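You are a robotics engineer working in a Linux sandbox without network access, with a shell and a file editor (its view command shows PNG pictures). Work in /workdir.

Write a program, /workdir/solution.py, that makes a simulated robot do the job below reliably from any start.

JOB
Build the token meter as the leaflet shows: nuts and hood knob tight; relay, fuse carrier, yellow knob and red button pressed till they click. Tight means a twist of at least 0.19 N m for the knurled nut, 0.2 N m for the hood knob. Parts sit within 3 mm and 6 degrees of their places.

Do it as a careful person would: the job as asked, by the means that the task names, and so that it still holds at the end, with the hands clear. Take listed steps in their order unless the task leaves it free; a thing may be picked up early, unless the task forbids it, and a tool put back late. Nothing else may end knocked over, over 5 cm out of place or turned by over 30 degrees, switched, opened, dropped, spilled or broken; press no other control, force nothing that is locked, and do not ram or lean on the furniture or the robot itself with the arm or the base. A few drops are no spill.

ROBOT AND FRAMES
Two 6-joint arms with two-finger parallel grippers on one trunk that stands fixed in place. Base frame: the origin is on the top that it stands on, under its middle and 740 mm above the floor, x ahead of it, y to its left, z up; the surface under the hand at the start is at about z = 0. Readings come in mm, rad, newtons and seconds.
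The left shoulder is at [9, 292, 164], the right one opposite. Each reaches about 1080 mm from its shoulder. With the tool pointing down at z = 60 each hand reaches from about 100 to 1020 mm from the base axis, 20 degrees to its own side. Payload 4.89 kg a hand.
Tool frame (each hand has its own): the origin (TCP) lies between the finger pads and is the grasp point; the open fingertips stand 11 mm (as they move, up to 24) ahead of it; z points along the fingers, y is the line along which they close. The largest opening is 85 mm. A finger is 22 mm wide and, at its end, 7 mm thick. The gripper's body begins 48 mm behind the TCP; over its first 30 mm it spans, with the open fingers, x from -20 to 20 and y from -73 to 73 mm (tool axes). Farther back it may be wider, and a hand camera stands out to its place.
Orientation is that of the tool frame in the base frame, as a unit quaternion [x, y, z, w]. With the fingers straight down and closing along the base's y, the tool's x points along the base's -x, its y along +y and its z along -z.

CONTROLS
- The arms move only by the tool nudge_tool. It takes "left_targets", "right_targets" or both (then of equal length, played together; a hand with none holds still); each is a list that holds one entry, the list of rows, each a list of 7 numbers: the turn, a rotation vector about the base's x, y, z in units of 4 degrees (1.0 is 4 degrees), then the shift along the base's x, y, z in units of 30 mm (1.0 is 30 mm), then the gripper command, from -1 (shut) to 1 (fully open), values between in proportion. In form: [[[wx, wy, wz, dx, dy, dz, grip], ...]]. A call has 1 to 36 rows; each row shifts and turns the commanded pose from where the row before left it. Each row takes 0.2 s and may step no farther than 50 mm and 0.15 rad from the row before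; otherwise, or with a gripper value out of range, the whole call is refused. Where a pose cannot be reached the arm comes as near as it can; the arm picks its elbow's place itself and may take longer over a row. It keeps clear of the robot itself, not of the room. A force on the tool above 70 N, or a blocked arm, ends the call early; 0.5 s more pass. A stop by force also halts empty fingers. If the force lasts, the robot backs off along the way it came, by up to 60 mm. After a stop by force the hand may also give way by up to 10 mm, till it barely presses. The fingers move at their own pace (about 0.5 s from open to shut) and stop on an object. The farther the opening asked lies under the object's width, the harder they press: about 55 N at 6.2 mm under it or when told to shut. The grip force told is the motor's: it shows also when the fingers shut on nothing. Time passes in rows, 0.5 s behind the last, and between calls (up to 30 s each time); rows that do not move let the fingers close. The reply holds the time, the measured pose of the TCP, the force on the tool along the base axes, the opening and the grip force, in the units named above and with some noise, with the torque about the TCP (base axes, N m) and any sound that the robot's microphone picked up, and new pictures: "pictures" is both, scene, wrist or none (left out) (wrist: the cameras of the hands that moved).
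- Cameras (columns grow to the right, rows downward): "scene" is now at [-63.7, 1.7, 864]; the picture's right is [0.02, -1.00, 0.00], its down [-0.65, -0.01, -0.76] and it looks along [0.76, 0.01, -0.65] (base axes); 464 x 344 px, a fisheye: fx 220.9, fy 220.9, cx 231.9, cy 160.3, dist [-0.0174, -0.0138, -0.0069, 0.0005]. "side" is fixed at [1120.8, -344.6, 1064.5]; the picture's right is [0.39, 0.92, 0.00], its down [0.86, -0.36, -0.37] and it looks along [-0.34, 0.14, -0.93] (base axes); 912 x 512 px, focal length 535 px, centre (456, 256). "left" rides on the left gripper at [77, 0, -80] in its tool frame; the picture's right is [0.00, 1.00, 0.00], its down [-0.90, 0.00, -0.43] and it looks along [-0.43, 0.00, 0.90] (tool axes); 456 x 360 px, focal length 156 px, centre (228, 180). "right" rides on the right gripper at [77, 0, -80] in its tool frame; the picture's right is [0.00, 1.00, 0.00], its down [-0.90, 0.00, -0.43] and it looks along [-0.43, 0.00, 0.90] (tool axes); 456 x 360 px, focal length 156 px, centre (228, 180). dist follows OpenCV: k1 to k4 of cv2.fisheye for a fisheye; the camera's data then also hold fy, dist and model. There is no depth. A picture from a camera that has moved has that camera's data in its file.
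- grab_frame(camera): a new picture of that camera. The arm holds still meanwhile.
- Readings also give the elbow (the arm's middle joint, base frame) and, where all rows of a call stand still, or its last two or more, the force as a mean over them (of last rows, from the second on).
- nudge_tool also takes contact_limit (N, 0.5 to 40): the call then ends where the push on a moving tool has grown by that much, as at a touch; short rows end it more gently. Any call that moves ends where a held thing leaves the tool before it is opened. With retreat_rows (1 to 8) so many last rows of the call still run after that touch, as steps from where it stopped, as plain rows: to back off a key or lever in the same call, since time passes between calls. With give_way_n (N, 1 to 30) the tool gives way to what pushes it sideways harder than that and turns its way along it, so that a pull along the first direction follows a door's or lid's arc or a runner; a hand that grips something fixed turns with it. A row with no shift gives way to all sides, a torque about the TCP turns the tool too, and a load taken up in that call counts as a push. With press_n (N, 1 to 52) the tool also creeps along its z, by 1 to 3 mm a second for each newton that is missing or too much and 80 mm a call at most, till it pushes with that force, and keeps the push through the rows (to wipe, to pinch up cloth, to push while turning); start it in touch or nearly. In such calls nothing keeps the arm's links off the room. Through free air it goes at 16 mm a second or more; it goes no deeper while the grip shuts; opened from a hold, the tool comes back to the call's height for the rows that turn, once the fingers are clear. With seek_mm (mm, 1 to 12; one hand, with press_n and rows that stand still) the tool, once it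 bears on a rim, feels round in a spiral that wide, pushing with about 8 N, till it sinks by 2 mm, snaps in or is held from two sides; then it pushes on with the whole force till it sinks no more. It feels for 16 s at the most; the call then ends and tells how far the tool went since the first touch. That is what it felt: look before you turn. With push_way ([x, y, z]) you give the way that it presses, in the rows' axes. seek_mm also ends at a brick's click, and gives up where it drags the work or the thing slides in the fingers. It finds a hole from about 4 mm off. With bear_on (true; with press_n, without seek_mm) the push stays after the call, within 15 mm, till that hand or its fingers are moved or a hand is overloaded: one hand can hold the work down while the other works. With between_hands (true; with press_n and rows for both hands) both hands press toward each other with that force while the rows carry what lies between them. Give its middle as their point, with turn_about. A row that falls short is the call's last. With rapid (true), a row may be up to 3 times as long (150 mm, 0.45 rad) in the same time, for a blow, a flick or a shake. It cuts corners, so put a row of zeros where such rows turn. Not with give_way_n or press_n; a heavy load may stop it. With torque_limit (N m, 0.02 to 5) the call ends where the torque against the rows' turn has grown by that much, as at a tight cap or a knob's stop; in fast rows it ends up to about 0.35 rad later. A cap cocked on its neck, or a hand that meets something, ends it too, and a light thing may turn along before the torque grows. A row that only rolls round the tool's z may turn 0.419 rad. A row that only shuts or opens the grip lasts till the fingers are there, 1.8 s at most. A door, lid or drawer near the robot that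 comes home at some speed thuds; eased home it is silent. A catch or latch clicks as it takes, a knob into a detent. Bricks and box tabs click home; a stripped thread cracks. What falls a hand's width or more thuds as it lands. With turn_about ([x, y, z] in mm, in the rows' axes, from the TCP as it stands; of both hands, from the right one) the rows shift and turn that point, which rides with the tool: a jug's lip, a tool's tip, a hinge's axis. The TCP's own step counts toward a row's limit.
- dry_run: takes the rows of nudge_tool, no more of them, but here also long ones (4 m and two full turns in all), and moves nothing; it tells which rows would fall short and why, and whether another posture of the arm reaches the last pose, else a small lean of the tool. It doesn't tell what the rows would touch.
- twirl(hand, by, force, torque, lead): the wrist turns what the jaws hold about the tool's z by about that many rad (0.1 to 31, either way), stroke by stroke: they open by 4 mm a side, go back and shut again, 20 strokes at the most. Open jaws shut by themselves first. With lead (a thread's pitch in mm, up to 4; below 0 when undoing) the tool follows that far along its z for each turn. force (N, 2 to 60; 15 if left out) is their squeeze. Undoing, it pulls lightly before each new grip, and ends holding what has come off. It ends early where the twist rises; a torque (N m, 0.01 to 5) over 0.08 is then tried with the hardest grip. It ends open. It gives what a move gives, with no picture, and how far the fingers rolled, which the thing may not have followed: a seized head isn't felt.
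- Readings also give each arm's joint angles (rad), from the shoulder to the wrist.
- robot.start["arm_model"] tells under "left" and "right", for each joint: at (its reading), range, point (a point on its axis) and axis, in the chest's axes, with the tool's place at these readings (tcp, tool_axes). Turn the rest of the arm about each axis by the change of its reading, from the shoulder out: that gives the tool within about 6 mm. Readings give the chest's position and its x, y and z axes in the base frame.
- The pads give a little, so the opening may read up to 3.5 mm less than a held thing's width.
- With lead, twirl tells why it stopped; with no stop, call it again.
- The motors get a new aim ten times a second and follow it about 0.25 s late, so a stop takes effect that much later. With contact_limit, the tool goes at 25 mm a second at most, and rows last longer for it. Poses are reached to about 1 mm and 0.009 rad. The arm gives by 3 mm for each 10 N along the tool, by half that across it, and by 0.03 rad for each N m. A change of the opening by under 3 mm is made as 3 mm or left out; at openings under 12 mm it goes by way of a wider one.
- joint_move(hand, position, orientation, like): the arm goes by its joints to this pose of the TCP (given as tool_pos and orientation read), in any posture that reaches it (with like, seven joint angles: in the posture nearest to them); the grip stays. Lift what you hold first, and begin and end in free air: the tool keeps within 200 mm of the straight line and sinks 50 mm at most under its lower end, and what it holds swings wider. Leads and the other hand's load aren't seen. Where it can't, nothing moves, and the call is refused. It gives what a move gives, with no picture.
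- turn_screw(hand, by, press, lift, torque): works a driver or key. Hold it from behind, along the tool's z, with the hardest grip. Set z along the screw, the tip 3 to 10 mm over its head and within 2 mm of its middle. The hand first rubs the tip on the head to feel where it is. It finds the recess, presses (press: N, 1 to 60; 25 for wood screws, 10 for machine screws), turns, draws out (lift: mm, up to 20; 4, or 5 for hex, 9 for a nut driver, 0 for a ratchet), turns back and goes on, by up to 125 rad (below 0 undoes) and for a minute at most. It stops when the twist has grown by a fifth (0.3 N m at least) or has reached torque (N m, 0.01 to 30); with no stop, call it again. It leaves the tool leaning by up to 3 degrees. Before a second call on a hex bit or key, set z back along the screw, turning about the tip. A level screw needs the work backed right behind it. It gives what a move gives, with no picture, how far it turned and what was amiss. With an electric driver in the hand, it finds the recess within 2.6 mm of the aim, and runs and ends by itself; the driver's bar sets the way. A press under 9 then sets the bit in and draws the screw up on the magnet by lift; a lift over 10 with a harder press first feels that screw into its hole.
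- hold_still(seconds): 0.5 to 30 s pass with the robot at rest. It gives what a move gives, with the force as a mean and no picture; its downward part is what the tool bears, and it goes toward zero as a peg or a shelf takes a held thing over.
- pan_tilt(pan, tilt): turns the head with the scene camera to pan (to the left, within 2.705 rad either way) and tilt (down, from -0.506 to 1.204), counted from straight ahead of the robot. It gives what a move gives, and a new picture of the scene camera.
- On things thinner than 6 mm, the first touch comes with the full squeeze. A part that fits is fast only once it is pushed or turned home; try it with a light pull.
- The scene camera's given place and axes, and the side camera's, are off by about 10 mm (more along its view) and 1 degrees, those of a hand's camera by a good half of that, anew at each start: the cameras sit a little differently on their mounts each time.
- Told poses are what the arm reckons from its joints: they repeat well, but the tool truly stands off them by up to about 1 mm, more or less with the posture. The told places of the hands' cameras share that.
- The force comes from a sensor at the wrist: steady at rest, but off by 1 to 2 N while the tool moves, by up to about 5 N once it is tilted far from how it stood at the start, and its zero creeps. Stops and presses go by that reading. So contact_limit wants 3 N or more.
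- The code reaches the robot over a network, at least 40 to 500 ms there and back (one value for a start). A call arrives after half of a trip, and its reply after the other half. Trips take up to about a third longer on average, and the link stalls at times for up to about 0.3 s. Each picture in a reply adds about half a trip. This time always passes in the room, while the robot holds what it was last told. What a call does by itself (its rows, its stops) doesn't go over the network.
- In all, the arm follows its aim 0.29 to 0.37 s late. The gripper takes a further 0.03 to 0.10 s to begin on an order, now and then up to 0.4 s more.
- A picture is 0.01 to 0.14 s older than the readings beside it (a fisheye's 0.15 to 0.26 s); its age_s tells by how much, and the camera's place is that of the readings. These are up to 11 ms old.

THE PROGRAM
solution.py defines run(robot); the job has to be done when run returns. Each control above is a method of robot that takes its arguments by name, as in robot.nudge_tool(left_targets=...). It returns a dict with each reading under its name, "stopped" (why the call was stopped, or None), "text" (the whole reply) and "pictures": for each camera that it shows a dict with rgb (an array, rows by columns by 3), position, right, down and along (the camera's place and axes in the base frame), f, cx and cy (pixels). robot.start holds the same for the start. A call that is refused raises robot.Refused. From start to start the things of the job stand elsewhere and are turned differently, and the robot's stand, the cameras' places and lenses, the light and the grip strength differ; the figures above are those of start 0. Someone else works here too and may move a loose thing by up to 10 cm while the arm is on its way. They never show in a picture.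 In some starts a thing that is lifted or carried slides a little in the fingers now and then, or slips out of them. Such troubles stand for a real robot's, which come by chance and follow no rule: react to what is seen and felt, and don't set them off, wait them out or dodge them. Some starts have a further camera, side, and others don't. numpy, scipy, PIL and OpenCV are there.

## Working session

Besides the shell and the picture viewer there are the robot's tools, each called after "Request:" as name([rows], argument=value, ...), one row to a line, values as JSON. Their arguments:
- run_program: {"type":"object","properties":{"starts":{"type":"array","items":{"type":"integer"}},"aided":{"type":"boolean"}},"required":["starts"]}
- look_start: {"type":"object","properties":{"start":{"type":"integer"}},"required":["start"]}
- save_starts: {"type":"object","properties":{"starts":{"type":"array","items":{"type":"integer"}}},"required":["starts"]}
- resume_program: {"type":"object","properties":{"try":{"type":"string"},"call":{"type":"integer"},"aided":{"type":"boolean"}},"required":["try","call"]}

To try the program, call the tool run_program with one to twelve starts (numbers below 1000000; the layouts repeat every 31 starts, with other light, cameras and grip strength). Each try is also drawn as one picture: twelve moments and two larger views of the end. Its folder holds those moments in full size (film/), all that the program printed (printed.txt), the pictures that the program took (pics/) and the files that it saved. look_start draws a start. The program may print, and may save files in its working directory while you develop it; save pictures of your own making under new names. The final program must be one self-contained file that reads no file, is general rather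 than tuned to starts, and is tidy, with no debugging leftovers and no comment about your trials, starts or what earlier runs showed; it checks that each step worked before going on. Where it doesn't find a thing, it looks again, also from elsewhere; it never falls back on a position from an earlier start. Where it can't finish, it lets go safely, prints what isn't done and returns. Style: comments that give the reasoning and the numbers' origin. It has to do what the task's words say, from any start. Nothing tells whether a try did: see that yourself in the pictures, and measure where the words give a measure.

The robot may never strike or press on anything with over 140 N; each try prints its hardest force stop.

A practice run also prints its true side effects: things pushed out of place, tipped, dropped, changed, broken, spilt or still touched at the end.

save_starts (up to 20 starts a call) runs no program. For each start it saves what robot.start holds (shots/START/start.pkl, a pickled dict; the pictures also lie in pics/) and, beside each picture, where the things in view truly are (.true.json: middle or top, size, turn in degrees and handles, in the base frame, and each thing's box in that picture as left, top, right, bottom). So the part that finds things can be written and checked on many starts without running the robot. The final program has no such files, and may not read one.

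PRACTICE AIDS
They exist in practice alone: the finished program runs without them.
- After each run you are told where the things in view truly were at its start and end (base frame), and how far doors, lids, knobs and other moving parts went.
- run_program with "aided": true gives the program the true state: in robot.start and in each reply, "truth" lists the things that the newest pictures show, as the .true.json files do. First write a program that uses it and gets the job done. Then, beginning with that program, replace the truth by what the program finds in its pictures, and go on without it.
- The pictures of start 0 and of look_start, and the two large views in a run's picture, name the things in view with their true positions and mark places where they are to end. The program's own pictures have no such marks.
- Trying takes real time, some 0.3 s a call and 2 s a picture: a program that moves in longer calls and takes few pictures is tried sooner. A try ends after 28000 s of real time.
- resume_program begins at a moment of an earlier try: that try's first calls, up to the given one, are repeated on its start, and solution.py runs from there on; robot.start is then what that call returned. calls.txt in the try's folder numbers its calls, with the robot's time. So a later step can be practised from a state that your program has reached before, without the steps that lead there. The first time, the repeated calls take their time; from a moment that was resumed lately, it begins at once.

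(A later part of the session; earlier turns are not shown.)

```bash
cd /workdir && cat src/m5_grasps.py src/m6_hand.py
```

```text
# ---------------------------------------------------------------- choosing grasps

SIDES = ('right', 'left')
LEANS = sorted(range(-55, 56, 5), key=abs)
PLAY = 10.0   # how much wider than a part the fingers open to pass it


@dataclass(eq=False)
class Grasp:
    """A hand's tool pose in the frame of the part that it holds."""
    side: str
    tool: np.ndarray
    width: float
    lean: float

    @property
    def gap(self):
        return min(self.width + PLAY, 85.0)

    def load(self, kind):
        return [(inv(self.tool), kind.bulk)]


def tool_for(grip, yaw, lean):
    """The tool pose for a grip, leaning about the closing line so that the pads stay flat."""
    a = math.radians(abs(lean))
    # The pad's end has cut corners; this is how far they hang below a point 8 mm up the pad.
    hang = max(8 * math.cos(a) + 8 * math.sin(a), 5 * math.cos(a) + 11 * math.sin(a))
    return (flat(grip.x, grip.y, yaw + (90 if grip.axis == 'x' else 0), grip.tips + hang)
            @ turn('y', lean) @ DOWN @ shift(z=8 - fingertip(grip.width)))


def upright(T):
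    return T[2, 2] > 0.7


def extent(kind, T):
    """The lowest and highest corner of the box round a part in the pose T."""
    x, y, z = kind.size
    corners = apply(T, list(itertools.product((-x / 2, x / 2), (-y / 2, y / 2), (0, z))))
    return corners.min(0), corners.max(0)


def resting(kind, T):
    """The part turned as in T, with its middle over the origin and its underside at z = 0."""
    low, high = extent(kind, T)
    return shift(*(-(low + high)[:2] / 2), -low[2]) @ T


def rests(kind):
    """The ways in which a part can rest: upright, upside down, or with its top toward x."""
    lying = [turn('y', 90) @ turn('z', spin) for spin in (0, 90, 180, 270)]
    return [resting(kind, T.round()) for T in (np.eye(4), turn('x', 180), *lying)]


def stance(kind, T):
    """Splits a pose into the rest that is nearest to it and the frame in which it rests so."""
    rest = max(rests(kind), key=lambda rest: rest[2, :3] @ T[2, :3])
    return T @ inv(rest), rest


def turned_over(kind, T):
    return T @ shift(z=kind.size[2]) @ turn('x', 180)


def grasps_on(kind, rest, leans, sides=SIDES, grips=None):
    """Grasps from above on a part that rests so, the most upright first."""
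    yaws = (0, 180)
    if upright(rest):
        grips = grips or kind.grips
    else:
        x, y, z = 2 * extent(kind, rest)[1] * (1, 1, 0.5)
        grips = grips or [Grip(axis, width, max(2, z - 16)) for axis, width in (('y', y), ('x', x))]
    if kind.turns == ROUND and abs(rest[2, 2]) > 0.7:
        yaws = ROUND
    return [Grasp(side, inv(rest) @ tool_for(grip, yaw, lean), grip.width, lean)
            for lean in leans for side in sides for grip in grips for yaw in yaws
            if grip.width < 81]


def grasp_clearance(kind, grasp, poses, room):
    """For each pose of the part, the least room while the hand comes down to this grasp."""
    hand = Solids([(np.eye(4), finger_boxes(grasp.gap) + HAND_BOXES)])
    passes = Solids([(np.eye(4), kind.bulk)]).distance_to_solids(hand, grasp.tool[None])[0] > 0.5
    tools = np.reshape(poses, (-1, 4, 4)) @ grasp.tool
    least = np.where(passes & (hand.lowest(tools) > 1), np.inf, -1)
    for height in (0, 20, 40):
        left = least > 0
        if left.any():
            # To grasp, the fingertips may come right down to the mat.
            there = clearance(grasp.side, shift(z=height) @ tools[left], grasp.gap, room, mat=-20)
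            least[left] = np.minimum(least[left], there)
    return least


def workable(kind, grasp, poses, room, need=CLEAR):
    return grasp_clearance(kind, grasp, poses, room) > need


def fitting_choices(kind, place, room):
    """Grasps that can put a part in its place, each with the pose in which the part then ends."""
    # Only the hood has play enough to go on from a leaning hand, or from the far arm.
    grasps = (grasps_on(kind, np.eye(4), (0, -10, 10, -20, 20, -30, 30)) if kind is HOOD
              else grasps_on(kind, np.eye(4), (0,), ['right'], kind.grips[:1]))
    for grasp in grasps:
        if kind.turns == ROUND:
            ends = [place @ tool_for(kind.grips[0], 0, 0) @ inv(grasp.tool)]
        else:
            ends = [place @ turn('z', yaw) for yaw in kind.turns]
        for end in ends:
            tools = [shift(z=z) @ end @ grasp.tool for z in (0, 90)]
            if (clearance(grasp.side, tools, grasp.width, room) > 2 * CLEAR).all():
                yield grasp, end
                break


def righting_choices(kind, rest, sides):
    """Grasps that lean by about 45 degrees, each with the rest a quarter turn nearer upright."""
    for yaw in (0,) if rest[0, 2] > 0.7 else (0, 90, 180, 270):
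        before = turn('z', yaw) @ rest
        x, y, z = 2 * extent(kind, before)[1] * (1, 1, 0.5)
        after = stance(kind, turn('y', -90) @ before)[1]
        # A little toward the end that comes up, so that the fingers end clear of the mat.
        grip = Grip('y', y, max(2, z / 2 - 10), x / 8)
        for lean, side, sign in itertools.product((45, 52, 38), sides, (1, -1)):
            if y < 81:
                tool = tool_for(grip, 90 - 90 * sign, sign * lean)
                yield Grasp(side, inv(before) @ tool, y, lean), after


def free_spots(kind, rest, room, near):
    """Poses in which the part would rest on open mat, the nearest first."""
    places = sorted(itertools.product(range(580, 960, 30), range(-640, 260, 30)),
                    key=lambda at: math.dist(at, near))
    spots = np.array([flat(x, y, yaw) for x, y in places for yaw in range(0, 360, 30)]) @ rest
    return spots[room.distance_to_solids(Solids([(np.eye(4), kind.bulk)]), spots) > 22]


class Transfers:
    """Plans how a part gets to its place.

    A part that lies on its side, or where no fitting grasp reaches it, is first set down on a
    spot from which the rest can be done.
    """

    def __init__(self, thing, fits, room):
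        self.kind, self.start, self.fits, self.room = thing.kind, thing.pose, fits, room
        self.tumbled = thing.tumbled
        self.near = (thing.pose[:2, 3] + 2 * fits[0][1][:2, 3]) / 3
        self.spots, self.destinations = {}, {}

    def moves(self, rest, leans, sides):
        """Grasps on the part as it rests, each with the rest in which it can set the part down."""
        plain = [(grasp, rest) for grasp in grasps_on(self.kind, rest, leans, sides)]
        return plain if upright(rest) else [*righting_choices(self.kind, rest, sides), *plain]

    def onward(self, rest, stops):
        """Grasps from which the part reaches its place with that many more stops on the mat."""
        if stops:
            return (grasp for grasp, after in self.moves(rest, (0, -20, 20), ['right'])
                    if self.destination(grasp, after, stops - 1) is not None)
        return (grasp for grasp, _ in self.fits if upright(rest))

    def destination(self, grasp, rest, stops):
        """The nearest spot that this grasp can serve and an onward grasp can take from."""
        key = (grasp.side, grasp.tool.tobytes(), rest.tobytes(), stops)
        if key not in self.destinations:
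            self.destinations[key] = next(self.handovers(grasp, rest, stops), None)
        return self.destinations[key]

    def handovers(self, grasp, rest, stops):
        if next(self.onward(rest, stops), None) is None:
            return
        if rest.tobytes() not in self.spots:
            self.spots[rest.tobytes()] = free_spots(self.kind, rest, self.room, self.near)
        spots = self.spots[rest.tobytes()]
        for chunk in np.array_split(spots, len(spots) // 200 + 1):
            # With room to spare, since the part will not end exactly on the spot.
            chunk = chunk[workable(self.kind, grasp, chunk, self.room, 2 * CLEAR)]
            for second in self.onward(rest, stops) if len(chunk) else ():
                yield from chunk[workable(self.kind, second, chunk, self.room, 3 * CLEAR)]

    def options(self):
        """Next transfers, the best first: a grasp, where it leads, and if that is the place."""
        rest = stance(self.kind, self.start)[1]
        for grasp, end in self.fits if upright(rest) and not self.tumbled else ():
            if workable(self.kind, grasp, self.start, self.room)[0]:
                yield grasp, end, True
        moves = self.moves(rest, LEANS, SIDES)
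        room_left = [grasp_clearance(self.kind, grasp, self.start, self.room)[0]
                     for grasp, _ in moves]
        for needs in ((3 * CLEAR, CLEAR), (0.5,)):
            for stops, need in itertools.product(range(3), needs):
                for (grasp, after), left in zip(moves, room_left):
                    spot = self.destination(grasp, after, stops) if left > need else None
                    if spot is not None:
                        yield grasp, spot, False


# ---------------------------------------------------------------- one hand

class Hand:
    """Moves one arm and keeps its last readings."""

    def __init__(self, robot, side):
        self.robot, self.side = robot, side
        self.opening = 85.0
        self.mount = np.eye(4)   # how the camera truly sits, seen from where it is told to be
        self.load = []           # the pose in the tool frame and the boxes of what it holds
        self.clicked = False
        self.read(robot.start)
        self.aim = self.tool

    def read(self, reply):
        self.reply = reply
        axes = Rotation.from_quat(reply[f'{self.side}_orientation']).as_matrix()
        self.tool = pose(reply[f'{self.side}_tool_pos'], axes)
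        self.gap = reply[f'{self.side}_finger_gap']
        self.force = np.array(reply[f'{self.side}_ft_force'])
        # A push fit snaps as it goes home and pops as it comes out again.
        for sound in re.findall(r'\b(snap|pop)\b', reply['text']):
            self.clicked = sound == 'snap'

    def row(self, a, b):
        spin = Rotation.from_matrix(b[:3, :3] @ a[:3, :3].T).as_rotvec(degrees=True)
        return [*(spin / 4).tolist(), *((b - a)[:3, 3] / 30).tolist(), self.opening / 42.5 - 1]

    def send(self, tools, pictures=None, **limit):
        """Runs through the poses, one row each. Returns whether the limit ended it early."""
        for first in range(0, len(tools), 36):
            batch = tools[first:first + 36]
            options = {f'{self.side}_targets': [list(map(self.row, [self.aim, *batch], batch))]}
            if pictures and first + 36 >= len(tools):
                options['pictures'] = pictures
            self.read(self.robot.nudge_tool(**options, **limit))
            stopped = self.reply['stopped'] or ''
            self.follow(batch[-1], stopped)
            if 'asked' in stopped:
                return True
            if 'left the tool' in stopped:
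                raise Slipped(f'the part slipped out of the {self.side} hand')
            if stopped:
                raise Trouble(stopped)
        return False

    def follow(self, goal, stopped):
        """Keeps track of the pose that the motors aim at, since rows count from there."""
        if "row's line" in stopped:
            a, b, at = (to_chart(self.side, T) for T in (self.aim, goal, self.tool))
            self.aim = from_chart(np.array([a + unit(b - a) * (unit(b - a) @ (at - a))]))[0]
        elif stopped or np.linalg.norm(self.force) < 3 < apart(goal, self.tool)[0]:
            note('resync', apart(goal, self.tool))  #D
            self.aim = self.tool
        else:
            self.aim = goal

    def move(self, goal, stride=20, **options):
        a, b = to_chart(self.side, self.aim), to_chart(self.side, goal)
        return self.send(from_chart(steps_between(a, b, stride, 6)), **options)

    def rise(self, height, stride=10, **options):
        return self.move(shift(z=height) @ self.aim, stride, **options)

    def lower(self, height, limit=5):
        """Goes straight down till the TCP is at that height. Returns whether it felt a touch."""
        return self.rise(height - self.tool[2, 3], 2, contact_limit=limit)

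    def roll(self, angle, stride, **limit):
        """Rolls the wrist to that angle. Returns how far it turned."""
        before = arm_posture(self.side, self.aim[None])[1][0]
        turns = np.linspace(0, angle - before, math.ceil(abs(angle - before) / stride) + 2)[1:]
        stopped = self.send([self.aim @ turn('z', a) for a in turns], **limit)
        return arm_posture(self.side, self.aim[None])[1][0] - before, stopped

    def grip(self, opening, **options):
        self.opening = min(max(opening, 0.0), 85.0)
        self.send([self.aim] * 2, **options)

    def settle(self, goal, stride=8):
        """Goes to the goal and makes up for the miss. The joints step by about 1 mm at the tool."""
        self.move(goal, stride)
        for _ in range(3):
            if np.hypot(*(goal - self.tool)[:2, 3]) < 0.55 and apart(self.tool, goal)[1] < 0.6:
                break
            self.move(nudged(self.aim, 0.8 * change(self.tool, goal)))

    def press(self, most, deepest):
        """Pushes down till a click, that force or that height of the TCP, and eases off again.

        The arm gives about 1 mm for each 2 N, so a stroke of 3 mm adds 6 N at most.
        """
        for _ in range(20):
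            if self.clicked or self.force[2] > most or self.tool[2, 3] < deepest:
                break
            self.rise(-3, 1)
        for _ in range(4):
            if self.force[2] > 4:
                self.rise(self.force[2] / 2 - 1, 3)

    def travel(self, goal, room, **options):
        """Goes to the goal by a way that is clear of the room."""
        corners = route(self.side, self.aim, goal, max(self.gap, self.opening), room, self.load)
        if corners is None:
            raise Trouble(f'the {self.side} hand has no free way to {goal[:3, 3].round()}')
        tools = []
        for a, b in zip(corners, corners[1:]):
            # The arm follows 0.3 s late and would cut a corner at which the rows do not wait.
            leg = list(from_chart(steps_between(a, b, 25 if self.load else 35, 6)))
            tools += leg + leg[-1:]
        self.send(tools, **options)

    def look(self, tools, room):
        """Takes a picture from the first of these poses that has room."""
        for tool in tools:
            if clearance(self.side, tool, self.opening, room, self.load)[0] > 2 * CLEAR:
                self.travel(tool, room, pictures='wrist')
                return View(self)
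        raise Trouble(f'the {self.side} hand has no room for a look')
```

```bash
cd /workdir && cat src/m6a_colour.py src/m7_bench.py
```

```text
# ---------------------------------------------------------------- finding things by colour

# Each paint from shade to glare, as a camera shows it where it shows the mat like MAT.
MAT = (97, 148, 190)
PAINTS = {
    'grey': ((35, 42, 45), (110, 128, 133), (250, 255, 255)),
    'white': ((110, 122, 126), (255, 255, 255)),
    'beige': ((55, 60, 52), (183, 190, 172), (255, 255, 242)),
    'black': ((0, 2, 6), (6, 18, 34), (50, 60, 70)),
    'green': ((3, 20, 8), (15, 75, 35), (50, 135, 85), (120, 165, 150)),
    'blue': ((0, 12, 60), (10, 48, 135), (50, 122, 215), (160, 208, 253)),
    'red': ((70, 10, 15), (190, 40, 45), (253, 180, 190)),
    'orange': ((110, 55, 20), (225, 145, 55), (250, 205, 150)),
    'brass': ((35, 35, 12), (107, 88, 25), (225, 195, 100), (250, 245, 215)),
    'yellow': ((70, 65, 15), (225, 215, 70), (255, 255, 190)),
}


def tones(rgb, mat):
    """Two colour ratios and the lightness against the mat. Adding 40 calms the dark pixels."""
    logs = np.log(np.asarray(rgb, np.float32) + 40)
    light = logs.mean(-1) - np.log(np.float32(mat) + 40).mean()
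    return np.array([logs[..., 0] - logs[..., 1], logs[..., 1] - logs[..., 2], light / 3])


def likeness(seen, wanted, width):
    """From 0 to 1, how near each seen tone comes to any of the wanted ones."""
    miss = functools.reduce(np.minimum, (sum((a - b) ** 2 for a, b in zip(seen, tone))
                                         for tone in wanted))
    return 1 / (1 + (miss / width ** 2) ** 2)


def covered(pixels, size):
    """A mask of the convex hull round these pixels."""
    hull = cv2.convexHull(np.ascontiguousarray(pixels, np.int32))
    return cv2.fillConvexPoly(np.zeros(size, np.uint8), hull, 1) > 0


class Colours:
    """For each pixel of a picture, how much speaks for a paint and against the mat."""

    def __init__(self, rgb, fingers):
        # Glare and shade change the mat's colour, but smoothly, while things have sharp outlines.
        logs = np.log(cv2.GaussianBlur(rgb, (0, 0), 1.2) + 40)
        slope = np.hypot(cv2.Sobel(logs, -1, 1, 0), cv2.Sobel(logs, -1, 0, 1)).max(-1) / 8
        blue = (logs[..., 2:] - logs[..., :2] > (0.12, 0.04)).all(-1) & (rgb[..., 2] > 50)
        smooth = np.uint8(blue & (slope < 0.02) & ~fingers)
        patches = cv2.connectedComponents(smooth, connectivity=4)[1]
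        areas = np.r_[0, np.bincount(patches.ravel())[1:]]
        self.bare = (areas > max(0.1 * areas.max(), 300))[patches]
        self.table, mat = np.ones(self.bare.shape, bool), np.float32(MAT)
        if self.bare.any():
            self.table = covered(np.argwhere(self.bare)[:, ::-1], self.bare.shape)
            mat = np.median(rgb[self.bare], 0)
        self.table &= ~fingers
        local = mat
        weights = np.float32(self.bare)
        for size in ((81, 81), (25, 25)):
            local = ((cv2.blur(rgb * weights[..., None], size) + 0.03 * local)
                     / (cv2.blur(weights, size)[..., None] + 0.03))
        self.tones = tones(cv2.GaussianBlur(rgb, (3, 3), 0.6), mat)
        shades = (tones(local * shade, mat) for shade in (0.5, 0.65, 0.8, 1, 1.1))
        self.mat = likeness(self.tones, shades, 0.08)
        self.known = {}

    def evidence(self, paint):
        if paint not in self.known:
            marks = PAINTS[paint]
            scale = np.vstack([np.linspace(a, b, 6) for a, b in zip(marks, marks[1:])])
            like = likeness(self.tones, tones(scale, MAT).T, 0.14)
            found = like - self.mat - 0.3 * (1 - like) * (1 - self.mat)
            self.known[paint] = np.where(self.bare, np.minimum(found, -0.5), found)
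        return self.known[paint]


def silhouette(view, T, boxes):
    """The pixels that these boxes cover, and two more all round."""
    mask = np.zeros(view.rgb.shape[:2], bool)
    for b in boxes:
        ends = np.array(box_lines(b))
        points = apply(T, np.linspace(ends[:, 0], ends[:, 1], 12).reshape(-1, 3))
        points = points[apply(inv(view.camera), points)[:, 2] > 5]
        if len(points):
            mask |= covered(view.project(points), mask.shape)
    return cv2.dilate(np.uint8(mask), np.ones((5, 5), np.uint8)) > 0


class Search:
    """Looks for one kind of thing in some views, where the other things leave them open."""

    def __init__(self, kind, views, others):
        self.kind, self.views, self.images = kind, views, []
        for view in views:
            shown = view.colours.table.copy()
            for T, boxes in (solid for thing in others for solid in thing.solids()):
                shown &= ~silhouette(view, T, boxes)
            layers = [shown * view.colours.evidence(paint) for paint in kind.paints]
            self.images.append(np.float32(np.dstack([*layers, shown])))

    def read(self, k, points):
        """The evidence for both paints, and whether the place is shown at all."""
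        view = self.views[k]
        pixels = view.project(points)
        inside = (np.abs(pixels - view.centre) < view.centre).all(-1, keepdims=True)
        return sample(self.images[k], pixels) * inside

    def leads(self, area, height):
        """Places at that height where the paints gather in all views, the strongest first."""
        ticks = (np.arange(*ends, 4.0) for ends in area)
        grid = np.stack(np.meshgrid(*ticks, [height]), -1)[:, :, 0]
        read = np.array([self.read(k, grid) for k in range(len(self.views))])
        found = read[..., :2].max(-1).sum(0) / (read[..., 2].sum(0) + 0.5)
        width = np.ptp(self.kind.shape.edges(np.zeros(3), 5)[0], axis=0)[:2].mean()
        found = cv2.GaussianBlur(np.maximum(found, 0), (0, 0), width / 16)
        while found.max() > 0.02:
            place = grid.reshape(-1, 3)[found.argmax()]
            yield place
            found[np.linalg.norm(grid - place, axis=-1) < width / 2 + 18] = 0

    def contrast(self, T, offsets=np.zeros((1, 3))):
        """For each offset from the pose T, how much more paint lies in the outline than round it.

        It is near 1 for a perfect match, and near 0 on bare mat or inside a larger patch.
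        """
        shape, size = self.kind.shape, np.array(self.kind.size)
        middle, rim = size * (0, 0, 0.5), 2.5 + 0.04 * size.max()
        radius = np.linalg.norm(size) / 2 + rim
        grid = np.mgrid[-radius:radius:0.6 * rim, -radius:radius:0.6 * rim].reshape(2, -1).T
        sums = np.zeros((2, 2, len(offsets)))
        for k, view in enumerate(self.views):
            eye = apply(inv(T), view.camera[:3, 3])
            across = np.linalg.svd([middle - eye])[2][1:]
            rays = middle - eye + grid @ across
            inner, outer = shape.depths(eye, rays), shape.depths(eye, rays, rim)
            hit = np.isfinite(inner.min(1))
            near = np.isfinite(outer.min(1)) & ~hit
            for j, (depths, chosen) in enumerate(((inner, hit), (outer, near))):
                depths = depths[chosen]
                points = apply(T, eye + rays[chosen] * depths.min(1, keepdims=True))
                read = self.read(k, points + offsets[:, None])
                paint = np.where(depths.argmin(1) > 0, read[..., 1], read[..., 0])
                sums[j] += np.array([paint.sum(1), read[..., 2].sum(1)]) / max(len(points), 1)
        # What is hardly shown must not score high.
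        inside, around = sums[:, 0] / (sums[:, 1] + 0.25)
        return (inside - around) / 2

    def improve(self, level, rest, span, yaws, climb=0):
        """The best contrast among shifts and turns of the level frame, and that frame."""
        ticks = np.linspace(-span, span, 7)
        offsets = np.array(list(itertools.product(ticks, ticks, {-climb, 0, climb})))
        scores = np.array([self.contrast(level @ turn('z', yaw) @ rest, offsets) for yaw in yaws])
        i, j = np.unravel_index(scores.argmax(), scores.shape)
        return scores[i, j], shift(*offsets[j]) @ level @ turn('z', yaws[i]), rest

    def candidates(self, area, ways, allowed):
        """The poses in which the part matches best, resting in one of these ways and heights."""
        kind, rough = self.kind, []
        span = 0.25 * max(kind.size) + 4
        for rest, height in ways:
            yaws = np.arange(0, 360 / (len(kind.turns) if abs(rest[2, 2]) > 0.7 else 1), 15)
            leads = self.leads(area, height + 0.6 * extent(kind, rest)[1][2])
            places = (flat(*lead[:2], 0, height) for lead in itertools.islice(leads, 12))
            for place in itertools.islice(filter(allowed, places), 6 if len(ways) < 3 else 2):
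                rough.append(self.improve(place, rest, span, yaws))
        for _, level, rest in sorted(rough, key=lambda found: -found[0])[:2 + min(len(ways), 6)]:
            for scale in (2, 4, 8):
                _, level, _ = self.improve(level, rest, span / scale, np.arange(-24, 25, 12) / scale,
                                           8 / scale if len(ways) > 2 and level[2, 3] else 0)
            yield level @ rest


# ---------------------------------------------------------------- what stands where

AREA = ((440, 1040), (-760, 400))   # where the hands can work, in x and y
SURE = 0.9                          # a match this good is the part; see Bench.match


def as_seen(view, step, T):
    """The pose that looks to the view as T would look to its camera moved by that step."""
    return view.camera @ inv(nudged(view.camera, step)) @ T


def calibrate_on_fingers(hand, views):
    """Finds how the camera sits on the hand from where it sees the pads."""
    def fit(mount, spread, reaches):
        hand.mount = mount
        step, share = align(lambda x: [(view, pad_edges(view.gap), as_seen(view, x, view.tool), ())
                                       for view in views], spread, reaches)
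        return share, nudged(mount, step)

    starts = itertools.product(range(-12, 13, 4), range(-12, 13, 4), range(-18, 19, 9))
    rough = max((fit(shift(*start), (8, 8, 12, 0.1, 0.1, 0.1), (6, 4, 2)) for start in starts),
                key=lambda found: found[0])
    share, hand.mount = fit(rough[1], (8, 8, 12, 0.6, 0.6, 0.6), (2, 1.5, 1.5))
    note('mount', hand.side, six(hand.mount), share)  #D


def around(point, reach=170):
    return [(at - reach, at + reach) for at in point[:2]]


class Bench:
    """The leaflet, the plate and the parts, as they were last seen."""

    def __init__(self):
        self.leaflet = self.plate = None
        self.things = []

    def fitted(self):
        return [thing for thing in self.things if thing.fitted]

    def loose(self):
        return [thing for thing in self.things if not thing.fitted]

    def room(self, *without, spare=0):
        """All that the arms keep clear of. Till the leaflet is found it may be anywhere."""
        leaflet = (self.leaflet.solids(spare) if self.leaflet
                   else [(np.eye(4), [box(700, 0, 740, 1600, 0, 275)])])
        return Solids([(np.eye(4), FURNITURE), *leaflet,
                       *(solid for t in self.things if t not in without for solid in t.solids())])

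    def screens(self, view, thing, T):
        """What may hide the thing, if it stood in the pose T."""
        near = [t for t in self.things if t is not thing
                and apart(t.pose, T)[0] < 60 + max(t.kind.size) + max(thing.kind.size)]
        return [(view.tool, view.fingers), *((t.pose, t.kind.shape) for t in near)]

    def refine(self, thing, T, views, reaches):
        """Fits the thing's edges, starting from T. Returns its pose and the share of them found."""
        frame, rest = stance(thing.kind, T)
        spread = (5, 5, 4, 12, 12, 5) if thing.tumbled else (5, 5, 0.1, 0.01, 0.01, 5)
        if not thing.tumbled:
            frame = flat(*frame[:2, 3], yaw_of(frame))
        screens = [self.screens(view, thing, T) for view in views]
        step, share = align(lambda x: [(view, thing.kind.shape, nudged(frame, x) @ rest, hiding)
                                       for view, hiding in zip(views, screens)], spread, reaches)
        return nudged(frame, step) @ rest, share

    def search(self, thing, views):
        """A search by colour in which the other things that could mislead it are blanked out."""
        paints = set(thing.kind.paints)
        others = [t for t in self.things if t is not thing and not (t.fitted and thing.fitted)
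                  and not (t.fitted and thing.tumbled and not paints & set(t.kind.paints))]
        leaflet = [self.leaflet] if self.leaflet and thing is not self.leaflet else []
        return Search(thing.kind, views, others + leaflet)

    def match(self, thing, T, search):
        """How well colours and edges agree with a pose near T, and that pose.

        The contrast counts twice and the share of edges once. Shadows and other things seldom
        pass 0.8, while the part itself gives about 1.5.
        """
        T, share = self.refine(thing, T, search.views, (5, 3, 2, 1.5))
        return 2 * search.contrast(T)[0] + share, T

    def find(self, thing, views, area, ways):
        """The best match in the area. ways lists how the thing may rest, and at what height."""
        search, found = self.search(thing, views), [(0.0, thing.pose)]

        def supported(T):
            """Whether a loose part could be there: raised on the meter, or else on the mat."""
            if not thing.tumbled:
                return True
            outside = (np.abs(change(self.plate.pose, T)[:2]) - np.divide(PLATE.size[:2], 2)).max()
            return outside < 15 if T[2, 3] else outside > -15

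        for T in search.candidates(area, ways, supported):
            frame, rest = stance(thing.kind, T)
            # The colours alone hardly tell a quarter or half turn; the edges do.
            yaws = {RELAY: (0, 90), FUSE: (0, 90)}.get(thing.kind, (0, 180))
            for yaw in yaws[:1] if 180 in thing.kind.turns and 180 in yaws else yaws:
                found.append(self.match(thing, frame @ turn('z', yaw) @ rest, search))
        note('find', thing.kind.name, sorted(round(f[0], 2) for f in found)[::-1][:4], six(max(found, key=lambda match: match[0])[1]))  #D
        return max(found, key=lambda match: match[0])

    def take_stock(self, kinds, views):
        """Finds these parts anew, the large ones first. Returns the kinds that are doubtful."""
        self.things, doubtful = self.fitted(), []
        for kind in sorted(kinds, key=lambda kind: -np.prod(kind.size)):
            thing = Thing(kind, np.eye(4))
            ways = [(rests(kind)[k], 0) for k in ((2, 0) if kind in (RELAY, FUSE) else (0,))]
            score, thing.pose = self.find(thing, views, AREA, ways)
            if score > 0.7 * SURE:
                self.things.append(thing)
            if score < SURE:
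                doubtful.append(kind)
        return doubtful

    def recognise(self, thing, views):
        """Finds a loose part that stands as it did, where it was or nearby."""
        score, T = self.match(thing, thing.pose, self.search(thing, views))
        note('recognise', thing.kind.name, score, change(thing.pose, T))  #D
        if score < 1.3 * SURE:
            other = self.find(thing, views, around(T[:3, 3]), [(stance(thing.kind, T)[1], 0)])
            if other[0] > score + 0.2:
                score, T = other
        if score > SURE:
            thing.pose = T
        return score > SURE

    def recover(self, thing, views, area):
        """Finds a part that may lie any way up, on the mat or on the meter."""
        kind, thing.tumbled = thing.kind, True
        hood_on = any(t.kind is HOOD for t in self.fitted())
        # It cannot stay on a side that is much narrower than the part then is high.
        ways = [(rest, height) for k, rest in enumerate(rests(kind))
                for height in ((0, 69) if hood_on else (0, 8, 20, 34))
                for size in [extent(kind, rest)[1]] if k == 0 or size[2] < 4.2 * size[:2].min()]
        score, T = self.find(thing, views, area, ways)
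        frame, rest = stance(kind, T)
        note('recover', kind.name, score, six(frame), rest[2, :3])  #D
        if score > 0.8 * SURE:
            thing.pose = T
            thing.tumbled = frame[2, 3] > 4 or frame[2, 2] < math.cos(math.radians(8))
        return score > 0.8 * SURE

    def refresh(self, view, *known):
        """Looks for the other loose parts that are gone from where this view should show them."""
        for thing in self.loose():
            corners = np.array(list(itertools.product(*zip(*extent(thing.kind, thing.pose)))))
            if (thing not in known and not thing.tumbled and apart(view.camera, thing.pose)[0] < 380
                    and view.shows(corners, [(view.tool, view.fingers)]).all()
                    and Search(thing.kind, [view], []).contrast(thing.pose)[0] < 0.05):
                self.recognise(thing, [view])

    def move_meter(self, motion):
        for thing in self.fitted():
            thing.pose = motion @ thing.pose

    def measure_meter(self, views, reaches=(4, 2.5, 1.5, 1.5), camera=1e-3):
        """Fits the plate with all that is on it as one body. Returns whether it is there.

        The arm's reckoning is off by up to 1 mm, differently in each posture, so the meter is
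        measured anew from where the hand is to work. With views from several sides the camera's
        place on the hand is corrected as well.
        """
        guides = [(view, t, self.screens(view, t, t.pose)) for view in views
                  for t in self.fitted() if t.kind in (PLATE, HOOD)]
        plate = self.plate.pose

        def motion(x):
            return plate @ flat(*x[6:9], x[9] - plate[2, 3]) @ inv(plate)

        x, share = align(lambda x: [(view, t.kind.shape, as_seen(view, x[:6], motion(x) @ t.pose),
                                     hiding) for view, t, hiding in guides],
                         np.r_[camera * np.array((2, 2, 2, 0.4, 0.4, 0.4)), 2, 2, 1, 0.15], reaches)
        note('meter', x if camera > 0.1 else x[6:], share)  #D
        if share > 0.38:
            self.move_meter(motion(x))
            views[0].hand.mount = nudged(views[0].hand.mount, x[:6])
        return share > 0.38

    def find_meter(self, views):
        """Searches for the meter round where it was, by its hood if that is on."""
        guide = [t for t in self.fitted() if t.kind in (PLATE, HOOD)][-1]
        ways = [(np.eye(4), guide.pose[2, 3])]
        probe = Thing(guide.kind, guide.pose, True)
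        fitted, self.things = self.fitted(), self.loose()
        score, T = self.find(probe, views, around(guide.pose[:3, 3], 250), ways)
        self.things = fitted + self.things
        if score > 0.7 * SURE:
            self.move_meter(flat(*T[:2, 3], yaw_of(T), guide.pose[2, 3]) @ inv(guide.pose))
```

```bash
cd /workdir && cat src/m8_job.py; cat dev/hooks.py; cat dev/d1.py dev/surv.py dev/lib.py
```

```text
# ---------------------------------------------------------------- the job

PARKED = {'left': shift(500, 450, 380) @ DOWN, 'right': shift(560, -600, 340) @ DOWN}
CAMERA = shift(77, 0, -80)
# Points over which each hand takes a picture, so that every part shows in two or more.
STATIONS = {'right': ((680, -240), (860, -230), (860, -540), (650, -560)),
            'left': ((650, 170), (860, 240))}
# Places to try, the nearest first, round the one that was measured. Most seats have 1 mm of play.
PROBES = [(radius * math.cos(a), radius * math.sin(a))
          for radius, count in ((0, 1), (1.2, 6), (2.3, 12))
          for a in np.linspace(0, 2 * np.pi, count, endpoint=False)]
SQUEEZE = 8.0    # an opening this far under a part's width gives the full grip
TIGHT = 0.3      # N m, half as much again as the job asks for
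STROKE = 160.0   # the wrist rolls this far to either side


def overlooks(point, height, headings=(0, 40, -40, 180)):
    """Tool poses from which the camera sees the point from about that high, the steepest first."""
    for lean, heading in itertools.product((0, 10, 20, 30, 40), headings):
        back = height * math.tan(math.radians(7 + lean))
        yield (flat(*point[:2], heading) @ shift(-back, 0, height) @ turn('y', -lean) @ DOWN
               @ inv(CAMERA))


def close_looks(tool):
    """Tool poses from which the camera sees what lies between the fingers of that pose."""
    return (tool @ shift(-aside, 0, -back) for back in (50, 75, 100, 140)
            for aside in (65, 40, 20, 0))


class Job:
    def __init__(self, robot):
        self.hands = {side: Hand(robot, side) for side in SIDES}
        self.bench = Bench()
        self.to_do = list(STEPS)
        self.surveys = 0

    def use(self, side):
        """That hand, once the other one is out of its way."""
        for other in self.hands.values():
            if other.side != side and apart(other.aim, PARKED[other.side])[0] > 5:
                other.travel(PARKED[other.side], self.bench.room())
        return self.hands[side]

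    # ------------------------------------------------------------ looking

    def overlook(self, point, height, headings=(0, 40, -40, 180), sides=SIDES):
        """A picture of the point from above, by the hand on its side if that has room."""
        for side in sorted(sides, key=lambda side: (side == 'left') != (point[1] > 60)):
            tools = np.array(list(overlooks(point, height, headings)))
            tools = tools[clearance(side, tools, 85, self.bench.room()) > 4 * CLEAR]
            if len(tools):
                hand = self.use(side)
                hand.opening = 85.0
                return [hand.look(tools, self.bench.room())]
        return []

    def surround(self, point, sides=SIDES):
        """Pictures of the point from its left and its right."""
        return [view for way in (1, -1) for view in self.overlook(
            point[:2] - (0, 40 * way), 200, way * np.array((90, 60, 30, 0)), sides)]

    def prepare(self):
        """Calibrates the cameras and finds the leaflet, the plate and the parts."""
        bench, views = self.bench, []
        for hand in self.hands.values():
            pair = [View(hand)]
            hand.opening = 40.0
            hand.rise(max(400 - hand.tool[2, 3], 0), 30, pictures='wrist')
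            pair.append(View(hand))
            calibrate_on_fingers(hand, pair)
            views += pair
        self.find_leaflet(views)
        self.survey()
        self.locate_meter()

    def find_leaflet(self, views):
        leaflet = Thing(LEAFLET, np.eye(4))
        for height in (440, 500, 560):
            for point in ((560, -240), (700, -420), (700, -60)):
                views = views + self.overlook(point, height, sides=['right'])
            score, leaflet.pose = self.bench.find(leaflet, views, ((330, 800), AREA[1]),
                                                  [(np.eye(4), 0)])
            if score > 1.4 * SURE:
                self.bench.leaflet = leaflet
                return
        raise Trouble('the leaflet, which the arms must keep clear of, was not found')

    def survey(self):
        """Finds all loose parts anew. If one is doubtful, it adds pictures from other places."""
        bench, views = self.bench, []
        for _ in range(2):
            height, dx, dy = ((325, 0, 0), (250, 40, 130), (250, -40, -130))[self.surveys % 3]
            self.surveys += 1
            for side, points in STATIONS.items():
                for x, y in points:
                    views += self.overlook((x + dx, y + dy), height, sides=[side])
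            for view in views: keep('survey', view)  #D
            kinds = [step.kind for step in self.to_do] + ([] if bench.plate else [PLATE])
            if not bench.take_stock(kinds, views):
                break
        if not bench.plate:
            bench.plate = next((thing for thing in bench.things if thing.kind is PLATE), None)
            if not bench.plate:
                raise Trouble('the back plate was not found')
            bench.plate.fitted = True
        return views

    def locate_meter(self):
        """Measures the meter from all sides, and searches for it if it has been moved."""
        bench = self.bench
        for _ in range(3):
            at = bench.plate.pose[:3, 3]
            views = (self.overlook(at, 260, sides=['right']) + self.surround(at, ['right'])
                     + self.overlook(at, 220, (150, -150), ['right']))
            for view in views: keep('plate', view, kind=PLATE.name, pose=bench.plate.pose)  #D
            if (bench.measure_meter(views, (6, 4, 3, 2, 1.5))
                    and bench.measure_meter(views, camera=1)):
                return
            bench.find_meter(views)
        raise Trouble('the back plate is not to be found')

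    def locate(self, kind):
        """Looks for a loose part: where it was, then round about, then all over the mat."""
        bench = self.bench
        for _ in range(3):
            thing = next((thing for thing in bench.loose() if thing.kind is kind), None)
            if thing:
                at = thing.middle()
                views = self.overlook(at, 260)
                for view in views: keep('high', view, kind=kind.name, pose=thing.pose)  #D
                found = bool(views) and not thing.tumbled and bench.recognise(thing, views)
                if not found:
                    views += self.surround(at)
                    for view in views[1:]: keep('around', view, kind=kind.name, pose=thing.pose)  #D
                    found = (not thing.tumbled and bench.recognise(thing, views)
                             or bench.recover(thing, views, around(at)))
                if found:
                    bench.refresh(views[0], thing)
                    if math.dist(at, thing.middle()) < 40:
                        return thing, views
                    continue
            views = self.survey()
            if not any(thing.kind is kind for thing in bench.loose()):
                thing = Thing(kind, np.eye(4))
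                if bench.recover(thing, views, AREA):
                    bench.things.append(thing)
        raise Trouble(f'the {kind.name} was not found')

    # ------------------------------------------------------------ handling

    def pick(self, thing, grasp, views):
        """Takes the part and lifts it. Returns a picture of it as it was first gripped."""
        hand, bench, kind = self.use(grasp.side), self.bench, thing.kind
        # From close by one side will do, unless the part's height and slant are unknown too.
        views = views if thing.tumbled else []
        hand.opening = 85.0
        views = views + [hand.look(close_looks(thing.pose @ grasp.tool), bench.room())]
        keep('close', views[-1], kind=kind.name, pose=thing.pose)  #D
        T, share = bench.refine(thing, thing.pose, views, (9, 6, 4, 3, 2, 1.5))
        note('close', change(thing.pose, T), share)  #D
        if share < 0.25:
            raise Trouble(f'the {kind.name} is not where it was seen')
        hand.opening = min(grasp.gap + 20, 85)
        hand.travel(shift(z=40) @ T @ grasp.tool, bench.room(), pictures='wrist')
        keep('above', View(hand), kind=kind.name, pose=T)  #D
        thing.pose, share = bench.refine(thing, T, [*views, View(hand)], (3, 2, 1.5, 1.5))
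        note('above', change(T, thing.pose), share)  #D
        goal = thing.pose @ grasp.tool
        hand.opening = grasp.gap
        hand.settle(shift(z=40) @ goal)
        if hand.lower(goal[2, 3]) and hand.tool[2, 3] > goal[2, 3] + 1.5:
            raise Trouble(f'the fingers met something over the {kind.name}')
        hand.grip(grasp.width - SQUEEZE, pictures='wrist')
        if not -4.5 < hand.gap - grasp.width < (7 if thing.tumbled else 2.5):
            hand.grip(grasp.gap)
            raise Trouble(f'the fingers closed to {hand.gap} mm on the {kind.name}')
        # The pads square and centre the part across their faces.
        held = inv(grasp.tool)
        held[[0, 2], 3] = (inv(hand.tool) @ thing.pose)[[0, 2], 3]
        hand.load, hand.clicked, gripped = [(held, kind.bulk)], False, View(hand)
        keep('gripped', gripped, kind=kind.name, pose=hand.tool @ held)  #D
        hand.rise(40, 5)
        return gripped

    def set_down(self, hand, thing, spot):
        """Carries the part to that pose on the mat and lets go once it stands."""
        goal = spot @ inv(hand.load[0][0])
        hand.travel(shift(z=15) @ goal, self.bench.room(thing))
        hand.lower(goal[2, 3] - 8, 4)
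        note('set down', hand.tool[2, 3] - goal[2, 3])  #D
        if hand.tool[2, 3] > goal[2, 3] + 9:
            hand.rise(30)
            raise Trouble(f'something lies where the {thing.kind.name} was to be set down')
        self.release(hand, 7)
        thing.pose, thing.tumbled = spot, False

    def release(self, hand, play):
        """Opens by that much and takes the fingers straight up, out of the way."""
        hand.load = []
        hand.grip(hand.gap + play)
        hand.rise(max(40, 95 - hand.tool[2, 3]), 5)

    def seat(self, hand, step, goal):
        """Lowers the part into its seat. Where it bears on the rim, it tries a little aside."""
        for k, offset in enumerate(PROBES):
            hand.settle(shift(*offset, step.entry + 3) @ goal, 5)
            hand.lower(goal[2, 3] - 4)
            note('lowered', k, (hand.tool - goal)[:3, 3])  #D
            if hand.tool[2, 3] < goal[2, 3] + step.engaged:
                return
            hand.rise(goal[2, 3] + step.entry + 3 - hand.tool[2, 3], 3)
        raise Trouble(f'the {step.kind.name} does not go into its seat')

    def click_in(self, hand, kind, goal, place):
        """Presses the part till it clicks, and lets go. Returns whether it did."""
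        hand.press(45, goal[2, 3] - 3)
        note('pressed', (hand.tool - goal)[:3, 3], hand.clicked)  #D
        # A block that is not even wedged would topple off its socket, so it stays in the hand.
        if not hand.clicked and kind in (RELAY, FUSE) and not hand.rise(14, 1, contact_limit=3):
            return False
        self.release(hand, 7)
        if not hand.clicked:
            # It slid in the pads. The shut fingertips can push harder.
            top = pose(apply(place, (0, 0, kind.size[2] + fingertip(0))), goal[:3, :3])
            hand.grip(0)
            hand.settle(shift(z=18) @ top)
            hand.lower(top[2, 3] - 3)
            hand.press(55, top[2, 3] - 3)
            note('tip pressed', (hand.tool - top)[:3, 3], hand.clicked)  #D
            hand.rise(30)
        return hand.clicked

    def screw_down(self, hand, kind, goal):
        """Turns the part down its thread of 1 mm pitch, stroke by stroke, till it is tight.

        The fingers open by only 2 mm a side, or they would strike the cover's handle.
        """
        width, left, stops = kind.grips[0].width, hand.tool[2, 3] - goal[2, 3], 0
        for _ in range(14):
            # A light push starts the thread, and holds the plate against the twist.
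            hand.rise(-3, 1)
            turned, stopped = hand.roll(STROKE, 6, torque_limit=TIGHT)
            note('stroke', turned, stopped, left, hand.reply[f'{hand.side}_moment'])  #D
            left -= turned / 360
            # It is tight once it stops, near the thread's end, in two strokes running.
            stops = stops + 1 if stopped and left < 2 else 0
            if stops == 2:
                return self.release(hand, 4)
            load, hand.load = hand.load, []
            hand.grip(width + 4)
            hand.rise(goal[2, 3] + max(left, 0) - hand.tool[2, 3], 3)
            hand.roll(-STROKE, 22)
            hand.grip(width - SQUEEZE)
            hand.load = load
        raise Trouble(f'the {kind.name} does not get tight')

    def fit(self, thing, step, end, gripped):
        """Brings the held part to its place in the meter, fixes it there and checks it."""
        hand, bench, kind = gripped.hand, self.bench, thing.kind
        place, held = inv(bench.plate.pose) @ end, hand.load[0][0]
        view = hand.look((shift(z=step.entry + z) @ end @ inv(held) for z in range(12, 120, 8)),
                         bench.room(thing))
        keep('held', view, kind=kind.name, pose=view.tool @ held)  #D
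        thing.pose = view.tool @ held
        if has_slid(gripped, view, kind.shape, held):
            raise Trouble(f'the {kind.name} has slid in the fingers')
        # The hood hides the whole plate, but its pegs guide it from 3 mm off.
        if kind is not HOOD and not bench.measure_meter([view]):
            raise Trouble('the meter is not where it was')
        end = bench.plate.pose @ place
        goal = end @ inv(held)
        self.seat(hand, step, goal)
        if step.finish == 'screw':
            self.screw_down(hand, kind, goal)
        elif step.finish == 'set':
            self.release(hand, 7)
        elif not self.click_in(hand, kind, goal, end):
            thing.pose, thing.tumbled = turned_over(kind, end), True
            raise WrongWayUp(f'the {kind.name} does not click this way up')
        thing.pose, thing.fitted = end, True
        self.check(hand, thing, step, goal)

    def check(self, hand, thing, step, tool):
        """Looks whether the part sits in its place now that the fingers have left it."""
        bench = self.bench
        hand.opening = 85.0
        view = hand.look(close_looks(tool), bench.room())
        if thing.kind is HOOD:
            bench.things = [t for t in bench.things if t in (thing, bench.plate) or not t.fitted]
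        else:
            bench.measure_meter([view])
        T, screens = thing.pose, bench.screens(view, thing, thing.pose)
        x, share = align(lambda x: [(view, thing.kind.shape, T @ flat(*x), screens)],
                         (2, 2, 2), (4, 3, 2, 1.5, 1.5))
        note('FITTED', thing.kind.name, x, share)  #D
        keep('fitted', view, kind=thing.kind.name, pose=T @ flat(*x), plate=bench.plate.pose)  #D
        # A click or a tight thread has already proved the other parts.
        if step.finish == 'set' and (share < 0.25 or math.hypot(*x[:2]) > 3.5):
            thing.fitted, thing.tumbled = False, True
            raise Trouble(f'the {thing.kind.name} does not sit in its place')
        thing.pose = T @ flat(*x)

    # ------------------------------------------------------------ step by step

    def plan(self, thing, step, skip):
        """The next transfer. Only if there is none may the elbow pass the leaflet more closely."""
        bench = self.bench
        place = bench.plate.pose @ step.place
        fits = list(fitting_choices(step.kind, place, bench.room(*bench.things)))
        for spare in (0, -5) if fits else ():
            transfers = Transfers(thing, fits, bench.room(thing, spare=spare))
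            options = list(itertools.islice(transfers.options(), skip + 1))
            if options:
                return options[-1]
        raise Trouble(f'no hand can bring the {step.kind.name} to its place')

    def advance(self, step, skip, only_fetch):
        """Moves the part once: to a better spot on the mat, or home. Returns whether it is done."""
        thing, views = self.locate(step.kind)
        grasp, end, home = self.plan(thing, step, skip)
        note('plan', thing.kind.name, grasp.side, grasp.lean, grasp.width, home, six(thing.pose), six(end))  #D
        if home and only_fetch:
            return True
        hand = self.hands[grasp.side]
        try:
            gripped = self.pick(thing, grasp, views)
            origin = thing.pose
            try:
                if home:
                    self.fit(thing, step, end, gripped)
                else:
                    self.set_down(hand, thing, end)
            except Trouble as trouble:
                if hand.load and not isinstance(trouble, Slipped):
                    note('putting back', trouble)  #D
                    hand.rise(step.entry + 12, 3, contact_limit=4)
                    self.set_down(hand, thing, origin)
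                    if isinstance(trouble, WrongWayUp):
                        thing.pose = turned_over(thing.kind, origin)
                    elif home:
                        self.locate_meter()
                raise
        except Slipped:
            thing.pose, thing.tumbled, hand.load = hand.tool @ hand.load[0][0], True, []
            raise
        return home

    def do(self, step, only_fetch=False):
        failures = 0
        for _ in range(24):
            try:
                if self.advance(step, failures // 2, only_fetch):
                    return
            except Trouble as trouble:
                print(f'{step.kind.name}: {trouble}')
                note('TROUBLE', trouble)  #D
                self.let_go()
                failures += 1
                if failures == 8:
                    break
        raise Trouble(f'the {step.kind.name} could not be fitted')

    def let_go(self):
        """Puts down whatever a hand still holds, right where it is, and lifts low hands."""
        for hand in self.hands.values():
            with contextlib.suppress(Trouble):
                if hand.load:
                    hand.lower(20, 4)
                    self.release(hand, 7)
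            hand.load = []
            with contextlib.suppress(Trouble):
                if hand.tool[2, 3] < 120:
                    hand.rise(50, 5, contact_limit=15)

    def build(self):
        self.prepare()
        while self.to_do:
            note('STEP', len(STEPS) - len(self.to_do), self.to_do[0].kind.name); dump(self)  #D
            if self.to_do[0].kind is HOOD:
                # The hood would bar the way to parts that lie far behind the meter.
                for step in self.to_do[1:]:
                    self.do(step, only_fetch=True)
            self.do(self.to_do[0])
            self.to_do.pop(0)

    def withdraw(self):
        self.let_go()
        for side in SIDES:
            with contextlib.suppress(Trouble):
                self.use(side)


def run(robot):
    robot = Spy(robot)  #D
    job = Job(robot)
    try:
        job.build()
        print('The token meter is built.')
    except (Trouble, robot.Refused) as trouble:
        note(traceback.format_exc())  #D
        print(f'Stopped: {trouble}. Not fitted:', ', '.join(step.kind.name for step in job.to_do))
    job.withdraw()


# ---- DEV HOOKS
import pickle, time as _time, traceback, base64, zlib
np.set_printoptions(precision=2, suppress=True, linewidth=200)
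_LOG = []
CALLS = [0]
VIEWS = []
def note(*a):
    with open('log.txt', 'a') as f:
        print(f'[{CALLS[0]}]', *[round(float(x), 2) if isinstance(x, (float, np.floating)) else x for x in a], file=f)
def six(T): return np.r_[T[:3, 3], Rotation.from_matrix(T[:3, :3]).as_rotvec(degrees=True)]
def keep(tag, view, **more):
    ok, png = cv2.imencode('.png', view.rgb.astype(np.uint8))
    with open('views.pkl', 'ab') as f:
        pickle.dump(dict(tag=tag, call=CALLS[0], png=png, told=view.told, mount=view.hand.mount, tool=view.tool, gap=view.gap, side=view.hand.side, f=view.focal, **more), f)
class Spy:
    def __init__(self, robot): self._r = robot; self.start = robot.start; self.Refused = robot.Refused; self.truth = robot.start.get('truth')
    def __getattr__(self, name):
        fn = getattr(self._r, name)
        def call(**kw):
            r = fn(**kw); CALLS[0] += 1
            if r.get('truth'): self.truth = r['truth']
            side = kw.get('hand') or ('left' if 'left_targets' in kw else 'right')
            opts = {k: v for k, v in kw.items() if 'targets' not in k}
            rows = kw.get(side + '_targets')
            with open('text.txt', 'a') as f: print(f'[{CALLS[0]}]', name, opts, r['text'], file=f)
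            if side + '_tool_pos' in r:
                sounds = [l for l in r['text'].split('\n') if 'heard' in l or 'first touch' in l or 'rolled' in l]
                note('   ', name[:5], side[0], len(rows[0]) if rows else '', opts or '', 't', r['time_s'], r[side + '_tool_pos'], 'F', r[side + '_ft_force'], 'gap', r[side + '_finger_gap'], r[side + '_grip_force'], (r['stopped'] or '').split(': ',1)[-1].split(';')[0], sounds or '')
            return r
        return call
def dump(job):
    b=job.bench
    st=dict(k=len(STEPS)-len(job.to_do),calls=CALLS[0],things=[(t.kind.name,t.pose,t.fitted,t.tumbled) for t in b.things],leaflet=b.leaflet.pose,hands={s:(h.mount,h.aim,h.opening) for s,h in job.hands.items()})
    with open('state.pkl','ab') as f: pickle.dump(st,f)
KINDS_BY_NAME={k.name:k for k in [*(s.kind for s in STEPS),PLATE,LEAFLET]}
def restore(job):
    st=STATE; b=job.bench; b.things=[Thing(KINDS_BY_NAME[n],np.array(T),f,u) for n,T,f,u in st['things']]; b.plate=next(t for t in b.things if t.kind is PLATE); b.leaflet=Thing(LEAFLET,np.array(st['leaflet']))
    for s,(m,a,o) in st['hands'].items(): h=job.hands[s]; h.mount,h.opening,h.aim=np.array(m),o,np.array(a)
    CALLS[0]=st['calls']; job.to_do=job.to_do[st['k']:]
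from surv import *
for s in map(int,sys.argv[1:]):
    H,V,W,plate,leaf=calibrated(s); W=W+[Thing(PLATE,plate)]; t0=time.time(); b=Bench(); L=Thing(LEAFLET,np.eye(4))
    sc,L.pose=b.find(L,[V[k] for k in ('leaf','startright','startleft','fingerL','R0')],((330,800),AREA[1]),[(np.eye(4),0)]); b.leaflet=L
    line=[f'{s} leaf {sc:.2f} {change(leaf,L.pose)[[0,1,5]]} t{time.time()-t0:.0f}']; t0=time.time()
    S=[]; f0=b.find
    def f(th,*a): r=f0(th,*a); S.append((th,r[0])); return r
    b.find=f; b.take_stock([st.kind for st in STEPS]+[PLATE],[V[k] for k in ['R0','R1','R2','R3','L0','L1']])
    for th,sc in S:
        kind,T=th.kind,th.pose; tr=min((t for t in W if t.kind is kind),key=lambda t:np.linalg.norm(t.middle()-th.middle()))
        a=(yaw_of(stance(kind,T)[0])-yaw_of(stance(kind,tr.pose)[0])+180)%360-180 if kind.turns!=ROUND else 0
        if kind.turns==(0,180): a=(a+90)%180-90
        d=np.linalg.norm(tr.middle()-th.middle()); bad=d>4.5 or 8<abs(a) or stance(kind,T)[1][2,2]!=stance(kind,tr.pose)[1][2,2]
        line.append(f"{kind.name[:2]}{kind.name[-1]}{sc*100:.0f}"+(f' <<d{d:.0f} a{a:.0f}>>' if bad else ''))
    print(*line,round(time.time()-t0),flush=True)
# cache: calibrated survey views + refined true things for run 011
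from c1 import *
import os
def calibrated(s):
    H,V=load(s); W,plate,leaf=true_world(s); f=f'/workdir/dev/cache_{s}.pkl'
    if os.path.exists(f):
        m,plate,poses=pickle.load(open(f,'rb'))
        for k in H: H[k].mount=m[k]
        for t,T in zip(W,poses): t.pose=T
    else:
        calibrate_on_fingers(H['right'],[V['startright'],V['leaf']]); calibrate_on_fingers(H['left'],[V['startleft'],V['fingerL']])
        pv=[V[f'P{k}'] for k in range(7)]; h=H['right']; best=[]
        for dx,dy in itertools.product((-6,0,6),(-6,0,6)):
            p=shift(dx,dy)@plate
            x,q=align(lambda x:[(v,PLATE.shape,p@flat(*x),[(v.tool,v.fingers)]) for v in pv[:1]],[8,8,3],(6,4,2)); best.append((q,p@flat(*x)))
        plate=max(best,key=lambda b:b[0])[1]
        x,q=align(lambda x:[(v,PLATE.shape,as_seen(v,x[:6],plate@flat(*x[6:9])),[(v.tool,v.fingers)]) for v in pv],[8,8,12,.6,.6,.6,5,5,2],(4,3,2,1.5,1.5)); h.mount=nudged(h.mount,x[:6]); plate=plate@flat(*x[6:9])
        print(s,q,six(plate))
        pickle.dump(({k:H[k].mount for k in H},plate,[t.pose for t in W]),open(f,'wb'))
    return H,V,W,plate,leaf
if __name__=='__main__':
    for s in range(12): calibrated(s)
import glob,pickle,time,sys
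sys.path.insert(0,'/workdir/dev')
for f in sorted(glob.glob('/workdir/src/m*.py')): exec(compile(open(f).read(),f,'exec'))
from truth import things
np.set_printoptions(precision=2,suppress=True,linewidth=170)
KIND={'cash cup':CUP,'fuse carrier':FUSE,'gauge rail':RAIL,'hood knob':HOOD_KNOB,'knurled nut':NUT,'meter hood':HOOD,'minutes knob':MINUTES_KNOB,'relay':RELAY,'return button':BUTTON,'round magnet':MAGNET,'timer board':BOARD,'token track':TRACK,'track cover':COVER,'transformer':TRANSFORMER}
PL=pickle.load(open('/workdir/dev/plates.pkl','rb'))
def true_world(s):
    s%=31; out=[];leaf=None
    for t in things(s):
        x,y,z=t['centre']
        if 'leaflet' in t['name']: leaf=flat(x,y,t['yaw']-90); continue
        k=KIND[t['name']]; T=flat(x,y,t['yaw'])
        if t['tilt']: T=T@resting(k,turn('y',-90))
        out.append(Thing(k,T))
    plate=flat(785,min((-150,-200,-250),key=lambda y:abs(y-PL[s][1])),90)
    return out,plate,leaf
def six(T): return np.r_[T[:3,3],Rotation.from_matrix(T[:3,:3]).as_rotvec(degrees=True)]
VERBOSE=[False]
def note(*a):
    if VERBOSE[0]: print(*[round(float(x),2) if isinstance(x,(float,np.floating)) else x for x in a])
def keep(*a,**k): pass
def dump(*a): pass
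```

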